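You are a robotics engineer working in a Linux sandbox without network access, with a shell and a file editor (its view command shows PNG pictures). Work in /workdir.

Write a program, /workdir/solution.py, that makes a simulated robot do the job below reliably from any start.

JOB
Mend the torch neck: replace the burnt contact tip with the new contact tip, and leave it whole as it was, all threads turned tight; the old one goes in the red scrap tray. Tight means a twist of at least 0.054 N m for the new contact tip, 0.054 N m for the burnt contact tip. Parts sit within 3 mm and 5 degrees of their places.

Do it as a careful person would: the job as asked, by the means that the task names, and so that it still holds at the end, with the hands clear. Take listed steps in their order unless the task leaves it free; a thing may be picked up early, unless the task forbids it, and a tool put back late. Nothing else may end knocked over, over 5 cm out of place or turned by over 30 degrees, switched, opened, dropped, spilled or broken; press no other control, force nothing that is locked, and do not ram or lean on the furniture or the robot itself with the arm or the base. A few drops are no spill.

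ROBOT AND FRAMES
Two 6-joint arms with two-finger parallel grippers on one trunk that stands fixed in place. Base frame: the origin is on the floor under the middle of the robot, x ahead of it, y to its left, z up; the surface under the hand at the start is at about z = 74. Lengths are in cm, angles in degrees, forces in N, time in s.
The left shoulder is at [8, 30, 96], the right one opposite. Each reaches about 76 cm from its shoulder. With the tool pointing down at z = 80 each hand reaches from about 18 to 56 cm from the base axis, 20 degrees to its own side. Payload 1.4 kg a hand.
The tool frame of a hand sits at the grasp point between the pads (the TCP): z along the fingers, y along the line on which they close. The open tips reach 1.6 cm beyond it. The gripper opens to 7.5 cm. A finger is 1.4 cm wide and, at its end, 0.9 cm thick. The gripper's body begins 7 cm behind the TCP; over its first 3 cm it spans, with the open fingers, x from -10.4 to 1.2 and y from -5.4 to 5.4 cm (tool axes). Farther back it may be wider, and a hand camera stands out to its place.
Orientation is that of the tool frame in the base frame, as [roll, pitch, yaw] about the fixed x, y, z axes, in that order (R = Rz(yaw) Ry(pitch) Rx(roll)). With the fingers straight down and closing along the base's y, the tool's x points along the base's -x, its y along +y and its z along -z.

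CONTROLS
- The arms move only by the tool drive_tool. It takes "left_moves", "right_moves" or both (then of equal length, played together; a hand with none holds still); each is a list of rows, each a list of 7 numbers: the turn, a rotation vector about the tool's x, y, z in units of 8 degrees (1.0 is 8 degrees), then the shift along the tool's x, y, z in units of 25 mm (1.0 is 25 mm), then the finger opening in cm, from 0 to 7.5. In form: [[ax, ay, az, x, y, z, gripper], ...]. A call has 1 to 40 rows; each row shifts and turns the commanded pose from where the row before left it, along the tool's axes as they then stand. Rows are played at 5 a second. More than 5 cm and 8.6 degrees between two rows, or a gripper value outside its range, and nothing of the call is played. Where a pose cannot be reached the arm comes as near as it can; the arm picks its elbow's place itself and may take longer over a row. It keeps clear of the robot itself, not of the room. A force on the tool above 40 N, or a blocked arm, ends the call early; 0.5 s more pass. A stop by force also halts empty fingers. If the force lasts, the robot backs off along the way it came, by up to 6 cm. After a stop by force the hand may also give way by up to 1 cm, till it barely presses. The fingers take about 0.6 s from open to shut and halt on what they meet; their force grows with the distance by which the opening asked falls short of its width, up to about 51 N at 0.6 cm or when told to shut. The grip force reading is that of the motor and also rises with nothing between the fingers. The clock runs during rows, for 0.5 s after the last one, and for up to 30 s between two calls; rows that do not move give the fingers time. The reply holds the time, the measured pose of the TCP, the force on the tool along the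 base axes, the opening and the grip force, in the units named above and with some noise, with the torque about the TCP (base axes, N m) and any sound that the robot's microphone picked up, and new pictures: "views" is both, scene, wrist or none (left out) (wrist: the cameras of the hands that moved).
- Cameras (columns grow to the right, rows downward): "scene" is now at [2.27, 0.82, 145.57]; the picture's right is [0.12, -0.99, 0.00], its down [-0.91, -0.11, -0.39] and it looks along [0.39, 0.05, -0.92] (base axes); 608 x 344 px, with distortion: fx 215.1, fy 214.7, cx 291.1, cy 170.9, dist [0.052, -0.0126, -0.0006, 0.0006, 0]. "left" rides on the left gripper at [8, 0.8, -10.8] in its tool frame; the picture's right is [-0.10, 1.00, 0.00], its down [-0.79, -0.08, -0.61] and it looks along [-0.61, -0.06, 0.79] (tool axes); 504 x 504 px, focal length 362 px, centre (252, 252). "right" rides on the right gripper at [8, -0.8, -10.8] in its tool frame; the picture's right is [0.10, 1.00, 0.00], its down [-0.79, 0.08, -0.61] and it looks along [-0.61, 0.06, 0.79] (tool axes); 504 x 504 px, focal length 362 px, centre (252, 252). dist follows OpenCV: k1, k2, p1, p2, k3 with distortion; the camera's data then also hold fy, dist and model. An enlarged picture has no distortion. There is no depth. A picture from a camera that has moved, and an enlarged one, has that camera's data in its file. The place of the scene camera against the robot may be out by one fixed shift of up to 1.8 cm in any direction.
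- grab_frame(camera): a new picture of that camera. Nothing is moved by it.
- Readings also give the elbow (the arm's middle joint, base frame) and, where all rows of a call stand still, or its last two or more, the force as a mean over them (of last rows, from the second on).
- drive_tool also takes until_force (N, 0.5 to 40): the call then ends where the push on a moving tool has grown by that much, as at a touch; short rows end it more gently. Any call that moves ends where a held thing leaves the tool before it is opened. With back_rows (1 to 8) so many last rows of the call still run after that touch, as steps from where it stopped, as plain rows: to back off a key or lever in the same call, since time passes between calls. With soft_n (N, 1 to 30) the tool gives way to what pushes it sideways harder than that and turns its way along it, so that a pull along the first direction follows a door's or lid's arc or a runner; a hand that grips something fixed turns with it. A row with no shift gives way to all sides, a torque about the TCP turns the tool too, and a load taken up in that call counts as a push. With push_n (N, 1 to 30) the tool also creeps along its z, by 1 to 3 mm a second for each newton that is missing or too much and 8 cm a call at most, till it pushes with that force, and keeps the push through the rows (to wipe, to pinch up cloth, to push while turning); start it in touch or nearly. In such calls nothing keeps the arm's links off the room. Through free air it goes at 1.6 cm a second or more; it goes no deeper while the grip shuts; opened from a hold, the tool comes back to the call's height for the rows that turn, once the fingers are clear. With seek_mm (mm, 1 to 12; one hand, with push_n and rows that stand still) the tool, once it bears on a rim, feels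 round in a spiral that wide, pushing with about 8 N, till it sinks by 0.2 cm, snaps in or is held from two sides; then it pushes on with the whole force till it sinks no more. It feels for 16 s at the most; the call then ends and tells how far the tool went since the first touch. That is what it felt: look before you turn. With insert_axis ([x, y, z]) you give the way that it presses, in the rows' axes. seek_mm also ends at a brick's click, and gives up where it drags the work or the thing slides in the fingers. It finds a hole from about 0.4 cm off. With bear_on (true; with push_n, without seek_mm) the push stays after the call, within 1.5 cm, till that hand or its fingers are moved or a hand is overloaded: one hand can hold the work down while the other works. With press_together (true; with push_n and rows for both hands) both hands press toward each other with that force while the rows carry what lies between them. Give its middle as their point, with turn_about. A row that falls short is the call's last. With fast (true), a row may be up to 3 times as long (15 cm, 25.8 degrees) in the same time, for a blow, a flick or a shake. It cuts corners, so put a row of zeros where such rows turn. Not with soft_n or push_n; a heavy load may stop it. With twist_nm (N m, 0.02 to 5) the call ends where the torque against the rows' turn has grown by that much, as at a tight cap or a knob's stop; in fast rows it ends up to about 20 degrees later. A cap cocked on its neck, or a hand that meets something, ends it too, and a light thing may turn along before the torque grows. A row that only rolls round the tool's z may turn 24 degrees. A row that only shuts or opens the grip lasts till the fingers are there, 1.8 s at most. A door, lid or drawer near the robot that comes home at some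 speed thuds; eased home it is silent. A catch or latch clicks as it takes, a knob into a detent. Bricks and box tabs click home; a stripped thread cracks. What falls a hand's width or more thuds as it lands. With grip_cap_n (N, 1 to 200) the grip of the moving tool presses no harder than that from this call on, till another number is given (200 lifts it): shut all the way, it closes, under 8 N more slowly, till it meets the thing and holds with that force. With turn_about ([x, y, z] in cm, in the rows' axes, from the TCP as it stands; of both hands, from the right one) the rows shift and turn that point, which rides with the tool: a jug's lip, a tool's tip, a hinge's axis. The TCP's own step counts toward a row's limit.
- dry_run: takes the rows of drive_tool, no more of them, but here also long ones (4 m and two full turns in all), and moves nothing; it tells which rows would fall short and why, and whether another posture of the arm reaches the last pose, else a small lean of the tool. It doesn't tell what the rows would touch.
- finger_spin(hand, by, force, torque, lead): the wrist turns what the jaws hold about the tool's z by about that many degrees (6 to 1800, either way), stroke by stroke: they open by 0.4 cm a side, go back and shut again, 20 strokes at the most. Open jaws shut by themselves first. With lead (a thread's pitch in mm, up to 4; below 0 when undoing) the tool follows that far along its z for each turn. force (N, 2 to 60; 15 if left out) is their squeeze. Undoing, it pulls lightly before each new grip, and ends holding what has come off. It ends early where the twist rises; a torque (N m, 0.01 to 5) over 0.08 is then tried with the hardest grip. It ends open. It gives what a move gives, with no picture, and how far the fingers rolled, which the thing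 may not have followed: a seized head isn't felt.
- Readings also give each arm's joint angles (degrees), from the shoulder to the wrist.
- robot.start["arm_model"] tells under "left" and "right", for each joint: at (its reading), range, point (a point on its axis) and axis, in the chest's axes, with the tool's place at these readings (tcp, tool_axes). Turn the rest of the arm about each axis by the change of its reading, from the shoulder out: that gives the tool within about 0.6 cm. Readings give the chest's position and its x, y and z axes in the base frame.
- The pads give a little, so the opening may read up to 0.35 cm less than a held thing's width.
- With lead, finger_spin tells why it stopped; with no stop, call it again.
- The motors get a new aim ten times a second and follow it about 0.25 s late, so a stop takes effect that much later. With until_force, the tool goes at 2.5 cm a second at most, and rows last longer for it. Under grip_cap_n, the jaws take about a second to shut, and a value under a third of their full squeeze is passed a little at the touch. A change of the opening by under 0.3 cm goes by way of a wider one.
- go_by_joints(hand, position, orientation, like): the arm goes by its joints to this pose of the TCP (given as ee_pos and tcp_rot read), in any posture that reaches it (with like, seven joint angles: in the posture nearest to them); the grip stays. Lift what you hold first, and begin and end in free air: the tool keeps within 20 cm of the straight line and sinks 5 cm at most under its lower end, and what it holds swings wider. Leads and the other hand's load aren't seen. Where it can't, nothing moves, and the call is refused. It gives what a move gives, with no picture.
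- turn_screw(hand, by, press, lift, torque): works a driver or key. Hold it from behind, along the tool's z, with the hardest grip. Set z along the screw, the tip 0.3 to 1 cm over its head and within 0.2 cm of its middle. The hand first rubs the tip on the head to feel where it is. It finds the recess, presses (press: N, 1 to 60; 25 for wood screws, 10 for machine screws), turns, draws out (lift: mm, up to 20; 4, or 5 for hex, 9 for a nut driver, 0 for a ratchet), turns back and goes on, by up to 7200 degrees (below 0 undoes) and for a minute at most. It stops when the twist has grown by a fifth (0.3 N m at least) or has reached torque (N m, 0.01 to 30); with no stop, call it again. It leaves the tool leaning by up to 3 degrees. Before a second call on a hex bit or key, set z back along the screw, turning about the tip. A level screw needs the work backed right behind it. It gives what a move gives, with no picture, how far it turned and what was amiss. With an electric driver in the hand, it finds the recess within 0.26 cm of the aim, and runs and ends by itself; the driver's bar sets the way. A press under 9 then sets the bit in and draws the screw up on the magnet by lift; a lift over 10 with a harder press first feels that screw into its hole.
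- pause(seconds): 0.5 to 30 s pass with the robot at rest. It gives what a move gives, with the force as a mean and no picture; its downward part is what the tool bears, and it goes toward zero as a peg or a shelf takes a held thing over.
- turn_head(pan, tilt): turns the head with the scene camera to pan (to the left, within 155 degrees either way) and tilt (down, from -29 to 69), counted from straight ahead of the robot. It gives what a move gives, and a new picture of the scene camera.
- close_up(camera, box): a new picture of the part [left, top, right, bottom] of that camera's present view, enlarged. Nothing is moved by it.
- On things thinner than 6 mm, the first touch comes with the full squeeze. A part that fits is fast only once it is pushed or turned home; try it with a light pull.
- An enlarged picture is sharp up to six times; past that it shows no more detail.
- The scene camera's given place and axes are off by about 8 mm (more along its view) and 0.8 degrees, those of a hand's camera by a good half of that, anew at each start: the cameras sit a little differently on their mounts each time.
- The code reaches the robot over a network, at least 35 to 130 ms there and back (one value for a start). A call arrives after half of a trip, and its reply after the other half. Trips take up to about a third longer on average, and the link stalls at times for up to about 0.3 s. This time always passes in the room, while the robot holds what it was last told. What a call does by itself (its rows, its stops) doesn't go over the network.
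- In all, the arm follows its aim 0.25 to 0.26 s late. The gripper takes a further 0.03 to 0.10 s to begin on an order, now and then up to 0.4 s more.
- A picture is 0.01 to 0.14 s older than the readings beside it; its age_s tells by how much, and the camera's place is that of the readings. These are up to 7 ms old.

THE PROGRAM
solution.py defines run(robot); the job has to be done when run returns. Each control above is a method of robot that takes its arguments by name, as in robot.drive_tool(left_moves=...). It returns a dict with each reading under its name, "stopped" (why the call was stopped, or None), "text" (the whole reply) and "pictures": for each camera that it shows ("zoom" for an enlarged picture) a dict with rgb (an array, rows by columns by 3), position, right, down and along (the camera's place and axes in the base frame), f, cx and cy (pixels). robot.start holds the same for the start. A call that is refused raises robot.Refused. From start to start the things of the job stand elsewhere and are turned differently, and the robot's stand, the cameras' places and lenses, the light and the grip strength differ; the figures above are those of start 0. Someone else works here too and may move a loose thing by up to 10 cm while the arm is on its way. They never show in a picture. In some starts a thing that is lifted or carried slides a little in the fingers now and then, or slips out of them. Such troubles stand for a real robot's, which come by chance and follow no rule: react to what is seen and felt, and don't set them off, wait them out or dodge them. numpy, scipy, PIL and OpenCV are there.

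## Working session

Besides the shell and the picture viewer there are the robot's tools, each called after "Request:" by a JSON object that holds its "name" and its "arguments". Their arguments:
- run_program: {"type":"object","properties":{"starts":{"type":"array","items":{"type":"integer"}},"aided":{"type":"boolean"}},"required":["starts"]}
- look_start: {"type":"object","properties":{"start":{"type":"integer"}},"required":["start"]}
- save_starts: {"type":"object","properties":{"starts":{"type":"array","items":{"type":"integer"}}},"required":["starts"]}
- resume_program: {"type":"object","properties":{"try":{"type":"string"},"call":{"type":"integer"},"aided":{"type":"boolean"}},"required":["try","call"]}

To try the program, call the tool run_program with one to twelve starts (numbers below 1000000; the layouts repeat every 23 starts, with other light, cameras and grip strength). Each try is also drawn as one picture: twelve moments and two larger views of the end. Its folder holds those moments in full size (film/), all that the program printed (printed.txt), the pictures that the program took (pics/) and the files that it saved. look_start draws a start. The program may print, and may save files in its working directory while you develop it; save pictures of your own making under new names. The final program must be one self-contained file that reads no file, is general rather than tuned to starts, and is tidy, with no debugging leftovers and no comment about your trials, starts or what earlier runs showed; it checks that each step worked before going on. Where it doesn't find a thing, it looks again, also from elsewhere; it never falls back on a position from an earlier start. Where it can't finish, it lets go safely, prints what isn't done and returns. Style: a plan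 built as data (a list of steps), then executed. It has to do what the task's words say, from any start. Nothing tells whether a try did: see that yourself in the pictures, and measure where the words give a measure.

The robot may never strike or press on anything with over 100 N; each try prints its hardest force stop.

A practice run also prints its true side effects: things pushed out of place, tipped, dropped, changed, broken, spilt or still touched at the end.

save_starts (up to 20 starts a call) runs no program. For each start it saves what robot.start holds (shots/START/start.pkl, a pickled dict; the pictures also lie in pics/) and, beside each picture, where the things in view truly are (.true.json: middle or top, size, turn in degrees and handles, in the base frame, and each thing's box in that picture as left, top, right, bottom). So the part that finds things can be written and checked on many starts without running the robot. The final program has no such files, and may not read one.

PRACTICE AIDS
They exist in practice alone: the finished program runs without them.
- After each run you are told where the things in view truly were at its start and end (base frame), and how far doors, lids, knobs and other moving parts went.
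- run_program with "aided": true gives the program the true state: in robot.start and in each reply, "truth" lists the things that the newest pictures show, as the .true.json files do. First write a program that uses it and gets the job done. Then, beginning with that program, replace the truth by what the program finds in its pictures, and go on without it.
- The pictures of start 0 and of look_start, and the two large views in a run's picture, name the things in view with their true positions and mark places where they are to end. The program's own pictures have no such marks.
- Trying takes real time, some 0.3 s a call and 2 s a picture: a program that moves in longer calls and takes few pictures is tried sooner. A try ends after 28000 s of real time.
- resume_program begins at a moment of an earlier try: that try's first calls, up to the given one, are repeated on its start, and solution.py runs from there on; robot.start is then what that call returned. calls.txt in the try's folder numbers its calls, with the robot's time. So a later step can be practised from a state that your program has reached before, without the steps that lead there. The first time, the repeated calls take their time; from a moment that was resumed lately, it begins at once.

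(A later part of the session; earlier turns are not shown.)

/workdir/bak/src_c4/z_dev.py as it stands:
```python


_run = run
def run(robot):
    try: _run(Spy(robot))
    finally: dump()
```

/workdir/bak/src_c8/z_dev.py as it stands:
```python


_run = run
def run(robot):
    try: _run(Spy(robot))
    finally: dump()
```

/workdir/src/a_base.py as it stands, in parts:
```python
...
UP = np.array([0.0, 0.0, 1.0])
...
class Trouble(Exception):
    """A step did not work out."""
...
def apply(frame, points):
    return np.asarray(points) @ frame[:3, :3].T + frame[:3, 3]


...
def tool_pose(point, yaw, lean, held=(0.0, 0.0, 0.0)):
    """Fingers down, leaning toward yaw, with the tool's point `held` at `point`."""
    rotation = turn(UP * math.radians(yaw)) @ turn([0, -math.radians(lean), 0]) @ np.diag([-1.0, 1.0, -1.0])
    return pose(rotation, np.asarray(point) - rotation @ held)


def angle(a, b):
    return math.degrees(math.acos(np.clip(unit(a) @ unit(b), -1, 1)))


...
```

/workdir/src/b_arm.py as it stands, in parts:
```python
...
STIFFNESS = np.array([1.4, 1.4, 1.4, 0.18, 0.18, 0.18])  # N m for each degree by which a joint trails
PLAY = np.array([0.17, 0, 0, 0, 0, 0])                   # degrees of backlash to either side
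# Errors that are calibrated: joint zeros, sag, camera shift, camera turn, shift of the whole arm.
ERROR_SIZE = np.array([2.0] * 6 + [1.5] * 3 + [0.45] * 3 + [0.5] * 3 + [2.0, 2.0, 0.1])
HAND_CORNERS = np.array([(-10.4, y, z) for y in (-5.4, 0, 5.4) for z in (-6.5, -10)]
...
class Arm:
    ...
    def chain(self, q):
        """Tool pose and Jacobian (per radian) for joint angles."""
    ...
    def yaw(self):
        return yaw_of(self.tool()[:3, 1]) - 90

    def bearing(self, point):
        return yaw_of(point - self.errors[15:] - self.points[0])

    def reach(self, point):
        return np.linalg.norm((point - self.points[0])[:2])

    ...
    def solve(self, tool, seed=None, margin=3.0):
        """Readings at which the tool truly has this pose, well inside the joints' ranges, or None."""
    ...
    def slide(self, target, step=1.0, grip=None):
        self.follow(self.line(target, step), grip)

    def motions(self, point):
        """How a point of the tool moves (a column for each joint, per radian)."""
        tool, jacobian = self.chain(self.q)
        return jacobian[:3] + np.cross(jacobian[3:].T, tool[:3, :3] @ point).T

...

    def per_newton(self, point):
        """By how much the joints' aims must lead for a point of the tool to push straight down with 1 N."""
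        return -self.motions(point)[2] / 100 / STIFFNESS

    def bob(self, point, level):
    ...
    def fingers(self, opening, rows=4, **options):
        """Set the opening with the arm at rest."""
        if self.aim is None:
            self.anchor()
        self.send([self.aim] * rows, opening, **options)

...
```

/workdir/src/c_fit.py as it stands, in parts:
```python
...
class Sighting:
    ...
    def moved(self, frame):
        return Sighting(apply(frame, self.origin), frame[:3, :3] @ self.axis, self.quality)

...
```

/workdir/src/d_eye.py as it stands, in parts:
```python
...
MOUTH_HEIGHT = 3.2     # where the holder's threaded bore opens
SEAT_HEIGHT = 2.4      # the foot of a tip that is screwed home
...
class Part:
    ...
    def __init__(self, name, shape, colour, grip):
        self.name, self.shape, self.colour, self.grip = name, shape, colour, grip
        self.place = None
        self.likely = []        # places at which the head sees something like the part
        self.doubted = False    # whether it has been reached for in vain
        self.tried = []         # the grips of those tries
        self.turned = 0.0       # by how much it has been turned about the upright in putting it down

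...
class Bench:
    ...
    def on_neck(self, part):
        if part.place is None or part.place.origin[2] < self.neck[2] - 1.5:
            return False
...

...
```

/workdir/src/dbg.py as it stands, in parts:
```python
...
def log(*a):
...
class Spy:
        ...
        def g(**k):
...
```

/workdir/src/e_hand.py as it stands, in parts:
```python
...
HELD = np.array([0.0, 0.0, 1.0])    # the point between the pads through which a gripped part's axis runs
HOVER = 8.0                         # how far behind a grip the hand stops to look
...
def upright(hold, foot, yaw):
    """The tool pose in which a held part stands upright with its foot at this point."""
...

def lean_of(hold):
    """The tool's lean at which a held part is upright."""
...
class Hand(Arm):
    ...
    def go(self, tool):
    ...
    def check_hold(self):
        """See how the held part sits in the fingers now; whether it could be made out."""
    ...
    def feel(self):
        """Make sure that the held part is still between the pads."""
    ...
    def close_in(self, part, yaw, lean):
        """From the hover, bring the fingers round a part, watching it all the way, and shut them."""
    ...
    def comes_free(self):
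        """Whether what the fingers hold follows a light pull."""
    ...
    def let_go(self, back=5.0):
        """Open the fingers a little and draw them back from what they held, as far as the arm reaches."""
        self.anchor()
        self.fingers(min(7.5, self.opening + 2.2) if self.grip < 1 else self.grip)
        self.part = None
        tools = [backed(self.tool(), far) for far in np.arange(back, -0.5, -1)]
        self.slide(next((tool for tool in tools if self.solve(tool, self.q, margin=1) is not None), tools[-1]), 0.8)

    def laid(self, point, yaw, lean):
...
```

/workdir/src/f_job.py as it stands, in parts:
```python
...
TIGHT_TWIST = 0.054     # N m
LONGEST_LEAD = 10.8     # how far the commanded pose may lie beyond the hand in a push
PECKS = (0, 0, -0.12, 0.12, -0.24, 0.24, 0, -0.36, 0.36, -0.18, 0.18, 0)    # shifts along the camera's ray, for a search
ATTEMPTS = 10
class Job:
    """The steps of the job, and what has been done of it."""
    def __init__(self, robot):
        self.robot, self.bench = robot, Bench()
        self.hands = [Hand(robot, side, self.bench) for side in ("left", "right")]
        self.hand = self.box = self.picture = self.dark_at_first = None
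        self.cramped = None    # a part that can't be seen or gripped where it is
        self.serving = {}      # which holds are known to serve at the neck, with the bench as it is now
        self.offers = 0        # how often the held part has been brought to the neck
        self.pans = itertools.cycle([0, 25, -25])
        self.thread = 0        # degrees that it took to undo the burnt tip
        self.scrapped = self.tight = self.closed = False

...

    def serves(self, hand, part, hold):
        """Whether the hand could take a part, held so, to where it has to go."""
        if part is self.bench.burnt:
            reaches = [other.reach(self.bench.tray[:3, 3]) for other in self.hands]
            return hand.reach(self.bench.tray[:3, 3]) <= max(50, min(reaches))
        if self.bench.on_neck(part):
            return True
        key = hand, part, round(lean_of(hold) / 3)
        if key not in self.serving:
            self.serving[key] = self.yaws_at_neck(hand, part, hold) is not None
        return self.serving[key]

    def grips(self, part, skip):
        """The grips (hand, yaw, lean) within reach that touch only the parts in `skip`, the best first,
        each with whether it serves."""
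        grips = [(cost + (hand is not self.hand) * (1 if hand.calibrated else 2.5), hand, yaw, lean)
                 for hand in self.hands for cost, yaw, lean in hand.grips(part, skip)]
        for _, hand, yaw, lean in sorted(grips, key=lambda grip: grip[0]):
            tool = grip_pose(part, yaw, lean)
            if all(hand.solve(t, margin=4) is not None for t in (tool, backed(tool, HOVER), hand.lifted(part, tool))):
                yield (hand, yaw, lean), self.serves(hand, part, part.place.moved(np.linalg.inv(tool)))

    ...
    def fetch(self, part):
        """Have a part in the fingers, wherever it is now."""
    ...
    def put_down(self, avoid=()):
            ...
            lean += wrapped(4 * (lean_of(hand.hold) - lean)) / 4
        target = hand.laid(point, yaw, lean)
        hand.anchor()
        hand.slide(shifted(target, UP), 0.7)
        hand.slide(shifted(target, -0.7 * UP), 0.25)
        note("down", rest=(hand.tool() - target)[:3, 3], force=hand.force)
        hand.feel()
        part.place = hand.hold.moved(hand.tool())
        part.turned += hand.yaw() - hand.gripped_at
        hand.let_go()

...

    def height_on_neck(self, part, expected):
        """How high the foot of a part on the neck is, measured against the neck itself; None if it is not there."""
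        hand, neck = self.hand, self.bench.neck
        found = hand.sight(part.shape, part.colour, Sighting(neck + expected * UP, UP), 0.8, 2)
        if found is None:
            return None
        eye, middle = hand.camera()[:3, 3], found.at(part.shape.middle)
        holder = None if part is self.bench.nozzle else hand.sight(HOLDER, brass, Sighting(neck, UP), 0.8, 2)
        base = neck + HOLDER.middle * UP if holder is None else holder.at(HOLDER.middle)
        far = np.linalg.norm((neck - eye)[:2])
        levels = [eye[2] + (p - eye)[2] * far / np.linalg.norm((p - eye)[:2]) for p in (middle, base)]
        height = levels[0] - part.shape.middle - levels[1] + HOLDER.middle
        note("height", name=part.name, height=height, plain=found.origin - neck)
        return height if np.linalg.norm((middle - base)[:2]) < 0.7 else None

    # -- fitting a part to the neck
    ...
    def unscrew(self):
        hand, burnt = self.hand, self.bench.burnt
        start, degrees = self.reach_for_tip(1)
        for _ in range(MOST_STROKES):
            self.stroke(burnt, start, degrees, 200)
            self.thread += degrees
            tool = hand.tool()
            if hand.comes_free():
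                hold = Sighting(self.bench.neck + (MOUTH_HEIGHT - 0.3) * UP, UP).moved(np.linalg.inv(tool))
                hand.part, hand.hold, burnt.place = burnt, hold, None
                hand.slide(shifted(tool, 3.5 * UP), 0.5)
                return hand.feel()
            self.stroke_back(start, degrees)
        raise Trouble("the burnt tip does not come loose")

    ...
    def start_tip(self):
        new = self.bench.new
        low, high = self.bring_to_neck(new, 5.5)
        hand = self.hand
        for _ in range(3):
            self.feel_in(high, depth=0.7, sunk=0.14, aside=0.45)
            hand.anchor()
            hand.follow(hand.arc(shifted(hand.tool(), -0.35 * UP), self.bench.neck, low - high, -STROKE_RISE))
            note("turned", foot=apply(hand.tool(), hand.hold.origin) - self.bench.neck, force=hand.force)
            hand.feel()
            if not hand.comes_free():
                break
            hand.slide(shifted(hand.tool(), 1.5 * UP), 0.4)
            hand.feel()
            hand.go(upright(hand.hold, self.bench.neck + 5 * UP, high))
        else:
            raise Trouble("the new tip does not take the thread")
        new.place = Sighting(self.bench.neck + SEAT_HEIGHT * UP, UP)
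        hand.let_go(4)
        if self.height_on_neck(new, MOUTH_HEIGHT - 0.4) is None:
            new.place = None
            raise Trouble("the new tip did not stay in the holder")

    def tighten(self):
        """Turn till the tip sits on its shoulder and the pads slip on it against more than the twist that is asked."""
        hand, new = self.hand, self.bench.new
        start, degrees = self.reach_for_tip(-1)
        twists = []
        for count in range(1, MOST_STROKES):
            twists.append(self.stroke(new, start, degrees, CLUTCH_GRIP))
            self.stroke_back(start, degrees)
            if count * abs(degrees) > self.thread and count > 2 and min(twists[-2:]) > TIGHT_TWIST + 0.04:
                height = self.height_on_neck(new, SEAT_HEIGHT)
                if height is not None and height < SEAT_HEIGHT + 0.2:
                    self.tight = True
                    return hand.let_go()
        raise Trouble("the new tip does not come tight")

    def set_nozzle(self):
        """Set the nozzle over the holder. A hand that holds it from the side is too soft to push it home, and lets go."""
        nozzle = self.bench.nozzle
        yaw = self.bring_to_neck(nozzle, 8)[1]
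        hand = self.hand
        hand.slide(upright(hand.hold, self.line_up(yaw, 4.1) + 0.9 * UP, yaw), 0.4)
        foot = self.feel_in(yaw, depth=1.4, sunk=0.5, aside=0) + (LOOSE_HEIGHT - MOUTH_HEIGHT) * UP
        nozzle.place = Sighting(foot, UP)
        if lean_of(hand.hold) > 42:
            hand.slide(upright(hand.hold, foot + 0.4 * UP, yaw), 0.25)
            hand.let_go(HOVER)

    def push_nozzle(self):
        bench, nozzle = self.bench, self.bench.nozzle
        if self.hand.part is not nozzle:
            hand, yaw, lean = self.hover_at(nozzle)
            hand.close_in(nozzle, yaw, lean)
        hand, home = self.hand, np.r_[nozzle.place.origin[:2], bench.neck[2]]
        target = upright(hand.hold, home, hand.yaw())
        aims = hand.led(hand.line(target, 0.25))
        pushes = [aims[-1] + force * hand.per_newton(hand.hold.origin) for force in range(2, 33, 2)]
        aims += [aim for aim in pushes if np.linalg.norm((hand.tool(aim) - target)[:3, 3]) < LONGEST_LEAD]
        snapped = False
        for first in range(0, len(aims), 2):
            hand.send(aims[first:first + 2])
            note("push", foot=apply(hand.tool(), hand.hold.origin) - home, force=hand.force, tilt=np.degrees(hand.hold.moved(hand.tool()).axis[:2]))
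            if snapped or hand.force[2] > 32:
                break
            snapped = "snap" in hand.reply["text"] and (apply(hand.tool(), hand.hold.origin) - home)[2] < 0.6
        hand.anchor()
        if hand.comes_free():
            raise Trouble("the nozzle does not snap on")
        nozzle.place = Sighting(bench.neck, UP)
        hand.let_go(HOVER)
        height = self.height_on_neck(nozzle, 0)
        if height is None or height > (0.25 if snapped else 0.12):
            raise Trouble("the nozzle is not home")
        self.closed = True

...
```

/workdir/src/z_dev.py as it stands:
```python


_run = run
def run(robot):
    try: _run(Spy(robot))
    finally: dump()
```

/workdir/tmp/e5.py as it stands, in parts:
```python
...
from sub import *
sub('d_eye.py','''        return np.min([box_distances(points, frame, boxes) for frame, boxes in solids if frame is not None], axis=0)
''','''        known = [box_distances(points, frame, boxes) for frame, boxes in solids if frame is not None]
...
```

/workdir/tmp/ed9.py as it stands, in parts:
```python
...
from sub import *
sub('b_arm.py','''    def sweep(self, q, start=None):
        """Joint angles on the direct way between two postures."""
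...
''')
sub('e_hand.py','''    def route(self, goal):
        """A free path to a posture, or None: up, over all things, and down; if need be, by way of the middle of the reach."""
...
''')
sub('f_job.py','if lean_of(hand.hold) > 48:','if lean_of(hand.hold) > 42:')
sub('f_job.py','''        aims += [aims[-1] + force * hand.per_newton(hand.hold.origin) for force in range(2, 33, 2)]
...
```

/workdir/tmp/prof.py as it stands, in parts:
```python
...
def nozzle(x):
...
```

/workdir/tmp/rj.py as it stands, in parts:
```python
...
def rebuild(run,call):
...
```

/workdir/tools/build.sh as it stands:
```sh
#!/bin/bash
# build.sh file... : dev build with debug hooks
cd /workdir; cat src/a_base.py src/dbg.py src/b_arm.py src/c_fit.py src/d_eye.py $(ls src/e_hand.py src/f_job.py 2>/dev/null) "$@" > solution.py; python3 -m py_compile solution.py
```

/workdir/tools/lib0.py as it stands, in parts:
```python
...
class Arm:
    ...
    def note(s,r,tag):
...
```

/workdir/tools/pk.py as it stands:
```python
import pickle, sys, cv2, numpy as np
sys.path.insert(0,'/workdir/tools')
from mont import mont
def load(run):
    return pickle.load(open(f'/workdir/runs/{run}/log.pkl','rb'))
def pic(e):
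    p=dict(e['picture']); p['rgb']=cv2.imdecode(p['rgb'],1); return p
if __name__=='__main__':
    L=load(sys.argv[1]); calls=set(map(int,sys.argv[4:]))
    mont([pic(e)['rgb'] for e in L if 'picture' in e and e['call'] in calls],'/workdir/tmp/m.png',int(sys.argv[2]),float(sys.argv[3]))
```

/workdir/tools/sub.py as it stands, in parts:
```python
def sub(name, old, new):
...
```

```bash
cd /workdir; cat tmp/rj.py; ls runs/044_start236 runs/044_start240; for r in 044_start236 044_start240; do echo == $r; grep -nE "STEP|TROUBLE|push|grip |snap" runs/$r/log.txt | sed -n '/set the nozzle/,$p' | cut -c1-190 | head -90; done
```

```text
# rebuild a Job from a log at a call
import sys;sys.path[:0]=['/workdir/tools','/workdir']
from pk import *;from off import *
import solution
from solution import *
def rebuild(run,call):
    n=int(run.split('start')[1]);L=[e for e in load(run) if e['call']<=call]
    J=Job(fake(n%23));B=J.bench
    ov=[pic(e) for e in L if e['kind']=='overview']
    B.find_neck(ov[0]);B.find_leaflet(ov[-1]);B.find_tray(ov[-1]);J.picture=ov[-1]
    J.dark_at_first=cv2.dilate(sooty(ov[0]),np.ones((3,3),np.uint8))
    last=[e for e in L if e['kind']=='call'][-1]['reply']
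    for h in J.hands:
        s=[e for e in L if e['kind']=='sight' and e['side']==h.side]
        if s: h.errors=s[-1]['errors'];h.calibrated=True;h.eye=lambda errors=None,E=s[-1]['eye']:E
        h.read(last)
    s=[e for e in L if e['kind']=='sight'][-1]
    J.hand=[h for h in J.hands if h.side==s['side']][0]
    return J,B,L,Sighting(*s['found']).moved(s['eye'])
runs/044_start236:
calls.txt
film
film.png
log.pkl
log.txt
pics
printed.txt
solution.py

runs/044_start240:
calls.txt
film
film.png
log.pkl
log.txt
pics
printed.txt
solution.py
== 044_start236
196:#349 t714 STEP name=set the nozzle on the neck
200:#351 t719 grip name=nozzle hand=right yaw=-15 lean=15
223:#387 t768 STEP name=push the nozzle home
225:#388 t769 push foot=[-0.08 -0.06  1.36] force=[ 4.2  1.5 -0.4] tilt=[1.98 0.81]
227:#389 t770 push foot=[ 0.05 -0.06  1.03] force=[3.6 1.3 0.3] tilt=[0.76 0.42]
228:#390 t771 push foot=[ 0.06 -0.06  0.99] force=[2.2 1.  1.9] tilt=[0.3  0.25]
229:#391 t772 push foot=[ 0.06 -0.05  0.87] force=[3.  0.9 3.2] tilt=[-0.52 -0.14]
231:#392 t773 push foot=[ 0.02 -0.07  0.53] force=[2.6 0.4 5.1] tilt=[-0.52 -0.14]
232:#393 t774 push foot=[-0.01 -0.11  0.37] force=[2.  1.2 7.6] tilt=[-0.62 -0.11]
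233:#394 t775 push foot=[-0.04 -0.13  0.27] force=[1.8 0.9 9.7] tilt=[-0.5  -0.04]
235:#395 t776 push foot=[-0.07 -0.15  0.1 ] force=[ 1.9  1.1 13.3] tilt=[-0.5  -0.05]
237:#396 !! drive_tool None ['heard: snap']
238:#396 t777 push foot=[-0.17 -0.17 -0.35] force=[ 2.2  0.6 15.3] tilt=[-0.41 -0.07]
239:#397 t778 push foot=[-0.21 -0.21 -0.42] force=[ 1.5  1.2 18. ] tilt=[-0.29 -0.  ]
243:#404 t787 STEP name=draw the hands clear
== 044_start240
220:#374 t782 STEP name=set the nozzle on the neck
224:#376 t786 grip name=nozzle hand=right yaw=0 lean=15
245:#410 t836 STEP name=push the nozzle home
247:#411 t838 push foot=[-0.09 -0.03  1.28] force=[2.7 1.6 0.4] tilt=[1.33 0.8 ]
249:#412 t838 push foot=[0.04 0.02 1.02] force=[3.7 1.9 0.6] tilt=[0.73 0.52]
250:#413 t840 push foot=[0.03 0.   0.91] force=[3.2 1.4 2. ] tilt=[-0.08  0.15]
252:#414 t840 push foot=[0.01 0.02 0.82] force=[1.7 1.8 3.1] tilt=[-0.48 -0.13]
254:#415 t842 push foot=[-0.02  0.    0.51] force=[1.7 1.1 3.6] tilt=[-0.68 -0.22]
255:#416 t842 push foot=[-0.06  0.    0.39] force=[1.3 0.9 5.5] tilt=[-0.59 -0.23]
257:#417 t844 push foot=[-0.09  0.03  0.2 ] force=[ 1.9  1.1 10. ] tilt=[-0.59 -0.32]
258:#418 t844 push foot=[-0.15  0.02  0.06] force=[ 0.6  0.4 12.5] tilt=[-0.49 -0.33]
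260:#419 !! drive_tool None ['heard: snap']
261:#419 t846 push foot=[-0.28 -0.   -0.39] force=[ 1.9 -0.1 14.7] tilt=[-0.29 -0.33]
262:#420 t847 push foot=[-0.36 -0.04 -0.5 ] force=[ 0.2 -0.3 17.4] tilt=[-0.09 -0.25]
266:#427 t855 STEP name=draw the hands clear
```

```bash
cd /workdir; python3 tmp/r3.py 2>&1 | cut -c1-230 | tail -60
```

```text
038_start200 10 (520, 33, 5.9, 11.6, 5.1, 11.2, '', '') (521, 33, 7.5, 14.9, 7.2, 16.6, 'SNAP', '') (522, 32, 9.1, 18.1, 9.1, 21.0, '', '')
038_start201 8 (384, 46, 7.8, 14.6, 7.8, 12.7, '', '') (385, 45, 10.1, 19.1, 10.5, 17.7, 'SNAP', '') (386, 44, 12.1, 23.4, 13.4, 19.5, '', '')
038_start203 10 (385, 18, 5.6, 9.8, 1.8, 13.6, '', '') (386, 18, 6.5, 11.9, 2.9, 17.6, 'SNAP', '') (387, 18, 7.7, 14.0, 3.3, 21.5, '', '')
038_start205 10 (374, 15, 5.0, 7.8, 0.0, 14.8, '', '') (375, 14, 5.9, 9.3, 0.3, 17.8, 'SNAP', '') (376, 14, 6.9, 11.0, 0.6, 21.8, '', '')
038_start206 10 (390, 16, 4.0, 6.7, 1.0, 9.3, '', '') (391, 16, 4.9, 8.8, 2.4, 12.6, 'SNAP', '') (392, 16, 6.1, 10.8, 2.6, 16.0, '', '')
038_start207 11 (412, 14, 4.7, 6.8, -0.1, 12.9, '', '') (413, 14, 5.7, 8.4, 0.4, 16.4, 'SNAP', '') (414, 14, 6.9, 10.1, 0.2, 22.1, '', '')
038_start208 7 (474, 72, 3.6, 5.8, 2.4, 4.9, '', '') (475, 72, 7.2, 12.6, 7.5, 6.7, '', '') (476, 72, 11.2, 20.5, 13.5, 1.7, '', 'e commanded pose is now the measured one')
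038_start208 9 (529, 21, 4.8, 7.8, 1.7, 11.7, '', '') (530, 21, 6.1, 10.5, 3.2, 11.4, 'SNAP', '') (531, 21, 7.6, 13.1, 3.8, 16.4, '', '')
039_start212 9 (390, 15, 4.0, 5.7, -0.2, 11.3, '', '') (391, 15, 5.0, 7.8, 1.0, 11.2, 'SNAP', '') (392, 14, 6.4, 9.8, 1.1, 15.2, '', '')
039_start213 9 (399, 31, 5.0, 8.5, 2.5, 15.3, '', '') (400, 31, 6.5, 11.8, 4.3, 11.3, 'SNAP', '') (401, 30, 8.1, 15.0, 5.9, 17.8, '', '')
039_start214 10 (401, 18, 5.6, 9.4, 1.5, 13.4, '', '') (402, 18, 6.6, 11.6, 2.9, 16.9, 'SNAP', '') (403, 18, 7.9, 13.8, 3.2, 19.7, '', '')
039_start215 10 (441, 15, 5.1, 7.8, 0.8, 13.9, '', '') (442, 15, 6.1, 9.9, 1.7, 15.8, 'SNAP', '') (443, 15, 7.5, 12.0, 1.9, 19.6, '', '')
039_start216 9 (388, 16, 5.0, 7.8, 0.8, 12.0, '', '') (389, 16, 6.1, 9.7, 1.3, 14.9, 'SNAP', '') (390, 16, 7.4, 11.8, 1.5, 20.2, '', '')
039_start217 11 (447, 19, 5.5, 9.9, 2.8, 12.6, '', '') (448, 18, 6.5, 11.9, 3.5, 15.3, 'SNAP', '') (449, 18, 7.8, 14.2, 4.0, 18.5, '', '')
039_start218 10 (380, 18, 4.3, 7.4, 1.2, 12.9, '', '') (381, 18, 5.1, 9.5, 2.4, 15.3, 'SNAP', '') (382, 18, 6.2, 11.4, 2.7, 19.0, '', '')
039_start219 10 (387, 16, 5.1, 7.8, 0.3, 13.0, '', '') (388, 16, 6.0, 9.8, 1.3, 17.0, 'SNAP', '') (389, 16, 7.3, 11.8, 1.5, 21.6, '', '')
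039_start220 10 (399, 13, 4.4, 6.5, -0.4, 14.5, '', '') (400, 13, 5.2, 8.0, -0.0, 17.8, 'SNAP', '') (401, 13, 6.3, 9.7, -0.2, 21.6, '', '')
039_start221 11 (400, 19, 5.9, 10.5, 3.1, 12.0, '', '') (401, 19, 7.0, 12.8, 4.2, 17.6, 'SNAP', '') (402, 19, 8.3, 15.2, 4.7, 20.3, '', '')
039_start222 9 (397, 11, 3.4, 4.3, -1.3, 13.5, '', '') (398, 11, 4.2, 5.8, -0.9, 13.4, 'SNAP', '') (399, 11, 5.4, 7.2, -1.2, 18.2, '', '')
039_start223 8 (393, 40, 3.6, 5.2, 0.1, 13.4, '', '') (394, 40, 5.5, 9.8, 3.8, 13.2, 'SNAP', '') (395, 40, 7.7, 14.1, 6.3, 18.7, '', '')
040_start200 6 (500, 20, 3.7, 5.7, -0.3, 13.4, '', '') (501, 20, 4.7, 8.4, 1.7, 15.2, 'SNAP', '') (502, 20, 6.0, 11.0, 2.7, 19.3, '', '')
040_start201 7 (660, 15, 4.2, 7.1, 1.0, 12.2, '', '') (661, 14, 5.1, 9.1, 1.9, 15.0, 'SNAP', '') (662, 14, 6.5, 11.5, 2.4, 18.7, '', '')
040_start203 7 (458, 24, 4.8, 8.1, 2.6, 11.2, '', '') (459, 24, 6.4, 11.5, 4.8, 10.8, 'SNAP', '') (460, 23, 8.1, 14.5, 5.8, 15.8, '', '')
040_start205 6 (485, 41, 5.0, 8.5, 4.3, 8.1, '', '') (486, 41, 7.9, 13.6, 7.0, 11.0, '', '') (487, 41, 11.1, 19.2, 10.0, 2.1, '', 'e commanded pose is now the measured one')
040_start205 5 (514, 37, 5.8, 7.6, 1.2, 14.2, '', '') (515, 37, 8.1, 12.2, 3.9, 12.6, 'SNAP', '') (516, 37, 10.7, 16.8, 6.1, 17.6, '', '')
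040_start211 6 (462, 32, 5.5, 8.1, 1.8, 9.3, '', '') (463, 32, 7.5, 12.5, 4.8, 10.4, 'SNAP', '') (464, 31, 9.7, 16.7, 7.0, 18.0, '', '')
040_start218 5 (403, 17, 2.5, 2.3, -2.4, 12.0, '', '') (404, 17, 3.3, 4.8, -0.8, 10.3, 'SNAP', '') (405, 17, 4.4, 7.1, 0.1, 16.5, '', '')
041_start200 6 (441, 18, 3.6, 5.3, -0.6, 12.1, '', '') (442, 18, 4.5, 7.9, 1.1, 17.2, 'SNAP', '') (443, 18, 5.7, 10.4, 2.1, 20.0, '', '')
041_start201 8 (503, 23, 6.5, 10.9, 3.1, 12.3, '', '') (504, 22, 8.0, 13.9, 4.7, 14.9, 'SNAP', '') (505, 22, 8.8, 15.5, 5.2, 17.4, '', '')
041_start203 6 (421, 25, 4.8, 7.7, 0.8, 13.3, '', '') (422, 24, 6.2, 10.6, 2.5, 16.5, 'SNAP', '') (423, 24, 7.8, 13.9, 4.0, 20.7, '', '')
041_start205 5 (476, 37, 3.9, 6.1, 2.5, 4.0, '', '') (477, 37, 6.7, 10.9, 5.1, 9.1, '', '') (478, 37, 9.4, 15.8, 7.5, 12.3, '', '')
041_start205 7 (512, 37, 4.5, 5.4, 0.3, 10.1, '', '') (513, 37, 7.0, 10.3, 3.3, 11.3, '', '') (514, 37, 8.2, 12.8, 5.1, 12.1, 'SNAP', '')
041_start207 6 (488, 21, 4.3, 5.9, -0.7, 12.8, '', '') (489, 21, 5.4, 8.4, 0.6, 14.2, 'SNAP', '') (490, 21, 7.0, 11.2, 1.5, 18.8, '', '')
041_start208 8 (444, 22, 5.8, 9.3, 1.9, 12.0, '', '') (445, 22, 7.1, 11.9, 2.9, 15.7, 'SNAP', '') (446, 22, 8.6, 14.7, 3.6, 20.0, '', '')
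041_start211 6 (457, 32, 5.3, 8.3, 2.6, 12.4, '', '') (458, 32, 7.7, 12.7, 4.8, 12.4, '', '') (459, 32, 9.6, 16.6, 7.1, 16.3, 'SNAP', '')
041_start218 6 (406, 24, 4.2, 6.8, 0.7, 15.3, '', '') (407, 24, 5.5, 9.8, 2.6, 17.1, 'SNAP', '') (408, 24, 7.0, 12.9, 3.9, 19.9, '', '')
044_start236 10 (395, 18, 4.9, 8.4, 1.8, 13.3, '', '') (396, 17, 5.8, 10.8, 3.2, 15.3, 'SNAP', '') (397, 17, 7.1, 13.1, 3.7, 18.0, '', '')
044_start240 10 (418, 20, 4.8, 8.7, 2.3, 12.5, '', '') (419, 19, 5.8, 11.2, 3.8, 14.7, 'SNAP', '') (420, 19, 7.0, 13.5, 4.4, 17.4, '', '')
```

```bash
cd /workdir; cp -r src bak/src_c9; bash tools/build.sh src/z_dev.py; cat tools/off.py; cat > tmp/s2.py <<'EOF'
import sys,glob,json;sys.path[:0]=['/workdir/tmp','/workdir/tools','/workdir']
from rj import *
np.set_printoptions(precision=1,suppress=True,linewidth=200)
import re
for n in range(23):
    run=[r for r in sorted(glob.glob('/workdir/runs/03*_start*/log.pkl')) if int(r.split('start')[1].split('/')[0])%23==n][-1].split('/')[-2]
    J,B,L,hold=rebuild(run,30)
    out=[]
    for h in J.hands:
        h.errors[:]=0
        row=[]
        for lean in (15,22,30,38,45):
            fs=[]
            for off in (0,-45,45):
                tool=tool_pose(B.neck+2.9*UP,h.bearing(B.neck)+off,lean,HELD)
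                q=h.solve(tool,margin=4)
                if q is None: fs.append(0);continue
                h.q=q
                foot=apply(np.linalg.inv(tool),B.neck+0.5*UP)
                pn=h.per_newton(foot)
                f=max([f for f in range(0,60) if np.linalg.norm((h.tool(q+f*pn)-tool)[:3,3])<LONGEST_LEAD-1.3])
                fs.append(f)
            row.append('/'.join('%2d'%f for f in fs))
        out.append('%s r%2.0f '%(h.side[0],h.reach(B.neck))+'  '.join(row))
    print(n,' | '.join(out))
EOF
cd tmp; python3 s2.py
```

```text
import pickle, json, sys, types
sys.path.insert(0,'/workdir/tools')
def start(n): return pickle.load(open(f'/workdir/shots/{n}/start.pkl','rb'))
def things(n):
    out={}
    import glob
    for f in sorted(glob.glob(f'/workdir/shots/{n}/pics/*.true.json')):
        for t in json.load(open(f))['things']:
            if 'centre' in t: out[t['name']]=t
    return out
def fake(n): return types.SimpleNamespace(start=start(n))
0 l r54  0/ 0/ 0  18/ 0/ 0  15/17/17  12/15/15  11/14/14 | r r44 26/27/27  22/24/24  17/20/21  14/18/18  13/17/17
1 l r52 22/ 0/ 0  18/20/20  15/18/18  13/16/16  11/14/14 | r r47 24/25/25  20/22/22  17/19/19  14/17/17  12/16/16
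2 l r45 26/27/27  21/23/23  17/20/20  14/18/18  13/16/16 | r r53  0/ 0/ 0  18/19/19  15/17/17  13/15/15  11/14/14
3 l r48 24/25/25  20/22/22  16/19/19  14/17/17  12/15/15 | r r55  0/ 0/ 0  17/ 0/ 0  14/16/16  12/15/15  11/13/13
4 l r48 24/24/24  20/22/22  16/19/19  14/17/17  12/15/15 | r r50 23/23/23  19/21/21  16/18/18  13/16/16  12/15/15
5 l r51 22/23/23  19/20/20  15/18/18  13/16/16  11/14/14 | r r48 24/24/24  20/22/22  16/19/19  14/17/17  12/15/15
6 l r58  0/ 0/ 0   0/ 0/ 0  14/ 0/ 0  12/14/14  10/13/13 | r r43 27/28/28  22/24/24  18/21/21  15/18/18  13/17/17
7 l r47 24/25/25  20/22/22  17/19/19  14/17/17  12/16/16 | r r44 26/27/27  22/24/24  17/21/21  14/18/18  13/17/17
8 l r45 26/26/26  21/23/23  17/20/20  14/18/18  12/16/16 | r r45 25/26/26  21/23/23  17/20/20  14/18/18  12/16/16
9 l r51 22/23/23  19/20/20  15/18/18  13/16/16  11/14/14 | r r48 24/24/24  20/22/22  16/19/19  14/17/17  12/15/15
10 l r58  0/ 0/ 0   0/ 0/ 0  14/ 0/ 0  12/14/14  10/13/13 | r r45 26/27/27  21/23/23  17/20/20  14/18/18  13/16/16
11 l r35 33/35/35  26/29/29  20/24/ 0  16/21/ 0  14/20/ 0 | r r47 24/25/25  20/22/22  17/ 0/19  14/ 0/17  12/ 0/16
12 l r46 25/26/26  21/23/23  17/20/20  14/17/17  12/16/16 | r r44 26/27/27  22/24/24  17/21/21  14/18/18  13/17/17
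13 l r49 23/24/24  20/21/21  16/19/19  14/17/17  12/15/15 | r r38 31/32/32  24/27/27  19/23/23  16/20/20  14/19/19
14 l r44 27/28/28  22/24/24  18/21/21  15/18/18  13/17/17 | r r45 26/27/27  21/23/23  17/20/20  14/18/18  13/16/16
15 l r59  0/ 0/ 0   0/ 0/ 0  14/ 0/ 0  12/ 0/ 0  10/13/13 | r r44 26/27/27  22/24/24  17/21/21  14/18/18  13/17/17
16 l r50 23/23/23  19/21/21  16/18/18  13/16/ 0  12/15/ 0 | r r35 33/35/35  26/29/29  20/25/25  16/ 0/21  14/ 0/20
17 l r41 29/30/30  23/26/26  18/22/22  15/19/19  13/18/18 | r r49 23/24/24  19/21/21  16/18/18  13/16/16  12/15/15
18 l r48 24/24/24  20/22/22  16/19/19  14/17/17  12/15/15 | r r50 23/23/23  19/21/21  16/18/18  13/16/16  12/15/15
19 l r42 28/29/29  23/25/25  18/22/22  15/19/19  13/17/17 | r r52 22/22/22  19/20/20  15/18/18  13/16/16  11/14/14
20 l r59  0/ 0/ 0   0/ 0/ 0   0/ 0/ 0  11/ 0/ 0  10/12/12 | r r45 26/27/27  21/23/23  17/20/20  14/18/18  13/16/16
21 l r56  0/ 0/ 0   0/ 0/ 0  14/16/16  12/14/14  11/13/13 | r r43 27/28/28  22/24/24  18/21/21  15/18/18  13/17/17
22 l r46 25/26/26  21/23/23  17/20/20  14/18/18  12/16/16 | r r42 28/29/29  23/25/25  18/21/21  15/19/19  13/17/17
```

```bash
cd /workdir; cat tools/sub.py; cat > tmp/ed10.py <<'EOF'
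import sys;sys.path.insert(0,'/workdir/tools')
from sub import sub
# --- arm
sub('b_arm.py','''PLAY = np.array([0.17, 0, 0, 0, 0, 0])                   # degrees of backlash to either side
''','''PLAY = np.array([0.17, 0, 0, 0, 0, 0])                   # degrees of backlash to either side
LONGEST_LEAD = 10.8                                      # how far the commanded pose may lie beyond the hand in a push
''')
sub('b_arm.py','''    def motions(self, point):
        """How a point of the tool moves (a column for each joint, per radian)."""
        tool, jacobian = self.chain(self.q)
''','''    def motions(self, point, q=None):
        """How a point of the tool moves (a column for each joint, per radian)."""
        tool, jacobian = self.chain(self.q if q is None else q)
''')
sub('b_arm.py','''    def per_newton(self, point):
        """By how much the joints' aims must lead for a point of the tool to push straight down with 1 N."""
        return -self.motions(point)[2] / 100 / STIFFNESS
''','''    def per_newton(self, point, q):
        """By how much the joints' aims must lead for a point of the tool to push straight down with 1 N."""
        return -self.motions(point, q)[2] / 100 / STIFFNESS

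    def hardest_push(self, point, q):
        """How hard a point of the tool can push straight down in a posture."""
        return LONGEST_LEAD / np.linalg.norm(self.chain(q)[1][:3] @ np.radians(self.per_newton(point, q)))
''')
# --- hand
sub('e_hand.py','''        self.fingers(min(7.5, self.opening + 2.2) if self.grip < 1 else self.grip)
        self.part = None
''','''        self.fingers(min(7.5, self.opening + 2.2) if self.grip < 1 else self.grip)
        if self.part is not None:
            self.part.turned += self.yaw() - self.gripped_at
        self.part = None
''')
sub('d_eye.py','''about the upright in putting it down''','''about the upright by the hands''')
# --- job
sub('f_job.py','''LONGEST_LEAD = 10.8     # how far the commanded pose may lie beyond the hand in a push
''','''SNAP_PUSH = 18.5        # N: a hand that can push this hard gets the nozzle home
MOST_LEAN = 3.2         # a nozzle that leans more than this is fitted anew
''')
sub('f_job.py','''        self.offers = 0        # how often the held part has been brought to the neck
''','''        self.offers = 0        # how often the held part has been brought to the neck
        self.refits = 0        # how often the nozzle has been pulled off again
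''')
sub('f_job.py','''    def serves(self, hand, part, hold):
        """Whether the hand could take a part, held so, to where it has to go."""
''','''    def serves(self, hand, part, tool):
        """Whether the hand could take a part, gripped in this pose, to where it has to go."""
        hold = part.place.moved(np.linalg.inv(tool))
''')
sub('f_job.py','''        if self.bench.on_neck(part):
            return True
        key''','''        if self.bench.on_neck(part):
            return not self.tight or (hand.calibrated and hand.hardest_push(hold.origin, hand.solve(tool)) > SNAP_PUSH + 3)
        key''')
sub('f_job.py','''self.serves(hand, part, part.place.moved(np.linalg.inv(tool)))''','''self.serves(hand, part, tool)''')
sub('f_job.py','''        part.turned += hand.yaw() - hand.gripped_at
''','')
sub('f_job.py','''    def height_on_neck(self, part, expected):
        """How high the foot of a part on the neck is, measured against the neck itself; None if it is not there."""
''','''    def seating(self, part, expected):
        """How high the foot of a part on the neck is, measured against the neck itself, and how much the part leans.
        Both are infinite if it is not there."""
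''')
sub('f_job.py','''        if found is None:
            return None
        eye, middle''','''        if found is None:
            return math.inf, math.inf
        eye, middle''')
sub('f_job.py','''plain=found.origin - neck)
        return height if np.linalg.norm((middle - base)[:2]) < 0.7 else None
''','''plain=found.origin - neck, lean=np.degrees(found.axis[:2]))
        return (height, angle(found.axis, UP)) if np.linalg.norm((middle - base)[:2]) < 0.7 else (math.inf, math.inf)
''')
sub('f_job.py','''        if self.height_on_neck(new, MOUTH_HEIGHT - 0.4) is None:''','''        if math.isinf(self.seating(new, MOUTH_HEIGHT - 0.4)[0]):''')
sub('f_job.py','''                height = self.height_on_neck(new, SEAT_HEIGHT)
                if height is not None and height < SEAT_HEIGHT + 0.2:
''','''                if self.seating(new, SEAT_HEIGHT)[0] < SEAT_HEIGHT + 0.2:
''')
sub('f_job.py','''        """Set the nozzle over the holder. A hand that holds it from the side is too soft to push it home, and lets go."""''','''        """Set the nozzle over the holder. A hand whose posture is too soft to push it home lets go."""''')
sub('f_job.py','''        if lean_of(hand.hold) > 42:
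            hand.slide(upright(hand.hold, foot + 0.4 * UP, yaw), 0.25)
            hand.let_go(HOVER)

    def push_nozzle(self):
''','''        note("push_power", most=hand.hardest_push(hand.hold.origin, hand.q), lean=lean_of(hand.hold))
        if hand.hardest_push(hand.hold.origin, hand.q) < SNAP_PUSH:
            self.leave_nozzle()

    def leave_nozzle(self):
        """Leave the nozzle loose on the neck, to be gripped anew."""
        hand = self.hand
        hand.slide(upright(hand.hold, self.bench.nozzle.place.origin + 0.4 * UP, hand.yaw()), 0.25)
        hand.let_go(HOVER)

    def push_nozzle(self):
        """Push till the nozzle snaps on, try it with a light pull, and see that it sits home and upright."""
''')
sub('f_job.py','''            hand.close_in(nozzle, yaw, lean)
        hand, home''','''            hand.close_in(nozzle, yaw, lean)
            hand.check_hold()
        hand, home''')
sub('f_job.py','''hand.per_newton(hand.hold.origin) for''','''hand.per_newton(hand.hold.origin, hand.q) for''')
sub('f_job.py','''        if hand.comes_free():
            raise Trouble("the nozzle does not snap on")
''','''        if hand.comes_free():
            self.leave_nozzle()
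            raise Trouble("the nozzle does not snap on")
''')
sub('f_job.py','''        height = self.height_on_neck(nozzle, 0)
        if height is None or height > (0.25 if snapped else 0.12):
            raise Trouble("the nozzle is not home")
''','''        height, lean = self.seating(nozzle, 0)
        if height > (0.25 if snapped else 0.12):
            raise Trouble("the nozzle is not home")
        if lean > MOST_LEAN and self.refits < 2:
            self.refits += 1
            self.fetch(nozzle)
            raise Trouble("the nozzle snapped on askew")
''')
EOF
python3 tmp/ed10.py; grep -n "height_on_neck\|per_newton\|serves" src/*.py; cat tmp/smoke.py | head -40; head -30 tmp/mock.py
```

```text
def sub(name, old, new):
    p='/workdir/src/'+name; s=open(p).read()
    assert s.count(old)==1, (name, s.count(old), old[:70])
    open(p,'w').write(s.replace(old,new))
def between(name, a, b, new):
    p='/workdir/src/'+name; s=open(p).read()
    assert s.count(a)==1, (name, s.count(a), a)
    i=s.index(a); j=s.index(b,i+1) if b else len(s)
    open(p,'w').write(s[:i]+new+s[j:])
src/b_arm.py:228:    def per_newton(self, point, q):
src/b_arm.py:234:        return LONGEST_LEAD / np.linalg.norm(self.chain(q)[1][:3] @ np.radians(self.per_newton(point, q)))
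src/f_job.py:138:    def serves(self, hand, part, tool):
src/f_job.py:153:        each with whether it serves."""
src/f_job.py:159:                yield (hand, yaw, lean), self.serves(hand, part, tool)
src/f_job.py:165:            for grip, serves in self.grips(part, skip):
src/f_job.py:166:                if serves:
src/f_job.py:176:        """Whether there would be a grip that serves if the held part came to rest at a place, or a little askew of it."""
src/f_job.py:179:            found = any(serves for _, serves in self.grips(part, [part]))
src/f_job.py:615:        pushes = [aims[-1] + force * hand.per_newton(hand.hold.origin, hand.q) for force in range(2, 33, 2)]
import sys;sys.path[:0]=['/workdir/tmp','/workdir/tools','/workdir']
import ast,builtins
src=open('/workdir/solution.py').read();t=ast.parse(src)
import solution
# crude undefined-name and attribute check
defined=set(dir(builtins))|set(vars(solution))
for n in ast.walk(t):
    if isinstance(n,ast.Name) and isinstance(n.ctx,ast.Store): defined.add(n.id)
    if isinstance(n,ast.arg): defined.add(n.arg)
    if isinstance(n,ast.FunctionDef): defined.add(n.name)
    if isinstance(n,ast.ExceptHandler): defined.add(n.name)
print('undefined',{n.id for n in ast.walk(t) if isinstance(n,ast.Name) and n.id not in defined})
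attrs={n.name for n in ast.walk(t) if isinstance(n,ast.FunctionDef)}|{n.attr for n in ast.walk(t) if isinstance(n,ast.Attribute) and isinstance(n.ctx,ast.Store)}
print('attrs',{n.attr for n in ast.walk(t) if isinstance(n,ast.Attribute) and n.attr not in attrs and (isinstance(n.value,ast.Name) and n.value.id in('self','hand','bench','part','job','burnt','new','nozzle','Job') or isinstance(n.value,ast.Attribute) and n.value.attr in('hand','bench','part'))})
used={n.id for n in ast.walk(t) if isinstance(n,ast.Name) and isinstance(n.ctx,ast.Load)}|{n.attr for n in ast.walk(t) if isinstance(n,ast.Attribute) and isinstance(n.ctx,ast.Load)}
print('unused',[n.name for n in ast.walk(t) if isinstance(n,(ast.FunctionDef,ast.ClassDef)) and n.name not in used and not n.name.startswith('__')],[x.id for n in t.body if isinstance(n,ast.Assign) for y in n.targets for x in ast.walk(y) if isinstance(x,ast.Name) and x.id not in used])
from off import *
solution.Job(fake(0));print('ok')
# a kinematic mock: ideal arms, the head picture of a logged run, and sightings made up from a little world model
import sys;sys.path[:0]=['/workdir/tmp','/workdir/tools','/workdir']
from pk import *;from off import *
import solution as S, numpy as np, math
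from scipy.spatial.transform import Rotation
run=sys.argv[1] if len(sys.argv)>1 else '032_start0';n=int(run.split('start')[1])%23
L=load(run);OV=[pic(e) for e in L if e['kind']=='overview']
class Mock:
    class Refused(Exception): pass
    def __init__(s):
        s.start=start(n);s.r={k:v for k,v in s.start.items() if k not in('pictures','truth')};s.r['text']='';s.r['stopped']=None
        s.arm={h:S.Arm(s,h) for h in('left','right')};s.T={h:a.chain(a.q)[0] for h,a in s.arm.items()};s.calls=0
    def out(s,**p):
        s.calls+=1
        for h,a in s.arm.items():
            T=s.T[h];q=a.invert(T,a.q);a.q=a.q if q is None else q
            s.r[h+'_ee_pos']=T[:3,3].tolist();s.r[h+'_tcp_rot']=Rotation.from_matrix(T[:3,:3]).as_euler('xyz',degrees=True).tolist()
            j=np.zeros(7);j[S.JOINTS]=a.q;s.r[h+'_joint angles']=j.tolist()
        return dict(s.r,pictures=p)
    def drive_tool(s,**k):
        for h in s.arm:
            for r in k.get(h+'_moves',[]):
                s.T[h]=s.T[h]@S.pose(S.turn(np.radians(np.array(r[:3])*8)),np.array(r[3:6])*2.5);s.r[h+'_opening']=max(r[6],s.width())
                a=s.arm[h];q=a.invert(s.T[h],a.q);a.q=a.q if q is None else q
        return s.out()
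    def width(s): return 0
    def go_by_joints(s,hand,position,orientation):
        s.T[hand]=S.pose(Rotation.from_euler('xyz',orientation,degrees=True).as_matrix(),position);return s.out()
    def pause(s,seconds): return s.out()
    def turn_head(s,**k): return s.out(scene=s.start['pictures']['scene'])
```

```bash
cd /workdir; python3 - <<'EOF'
import sys;sys.path.insert(0,'/workdir/tools')
from sub import sub
sub('f_job.py','''> SNAP_PUSH + 3)''','''> 1.15 * SNAP_PUSH)''')
sub('f_job.py','''        hand = self.hand
        hand.slide(upright(hand.hold, self.bench.nozzle.place.origin''','''        hand = self.hand
        hand.feel()
        hand.slide(upright(hand.hold, self.bench.nozzle.place.origin''')
EOF
cat > src/z_far.py <<'EOF'


# dev set-up: the nozzle is fetched by the hand that is farther from the neck; and the first seating counts as askew
_grips, _far = Job.grips, []
def _far_grips(self, part, skip):
    all_ = _grips(self, part, skip)
    if part is self.bench.nozzle and self.tight and not self.bench.on_neck(part) and not self.refits:
        far = max(self.hands, key=lambda h: h.reach(self.bench.neck))
        first = [g for g in all_ if g[0][0] is far and g[1]]
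        log("HOOK far", far.side, round(far.reach(self.bench.neck)), len(first))
        return iter(first) if first else _grips(self, part, skip)
    return all_
Job.grips = _far_grips
_seating = Job.seating
def _askew(self, part, expected):
    height, lean = _seating(self, part, expected)
    if part is self.bench.nozzle:
        log("HOOK seating", round(height, 2), round(lean, 1))
        if not self.refits: lean = 9
    return height, lean
Job.seating = _askew
EOF
bash tools/build.sh src/z_dev.py src/z_far.py; cd tmp; python3 smoke.py; python3 mock.py 2>&1 | tail -5
```

```text
undefined set()
attrs {'tolist', 'astype', 'T'}
unused ['state', 'truth'] ['_far']
ok
Done: the new tip is tight, the nozzle is on, and the burnt tip is in the scrap tray.
203 calls
dragged to [-7.52 -8.04 -9.81]
dragged to [ 2.44 -5.62 -9.16]
moved to [-10.    -0.    -9.89]
```

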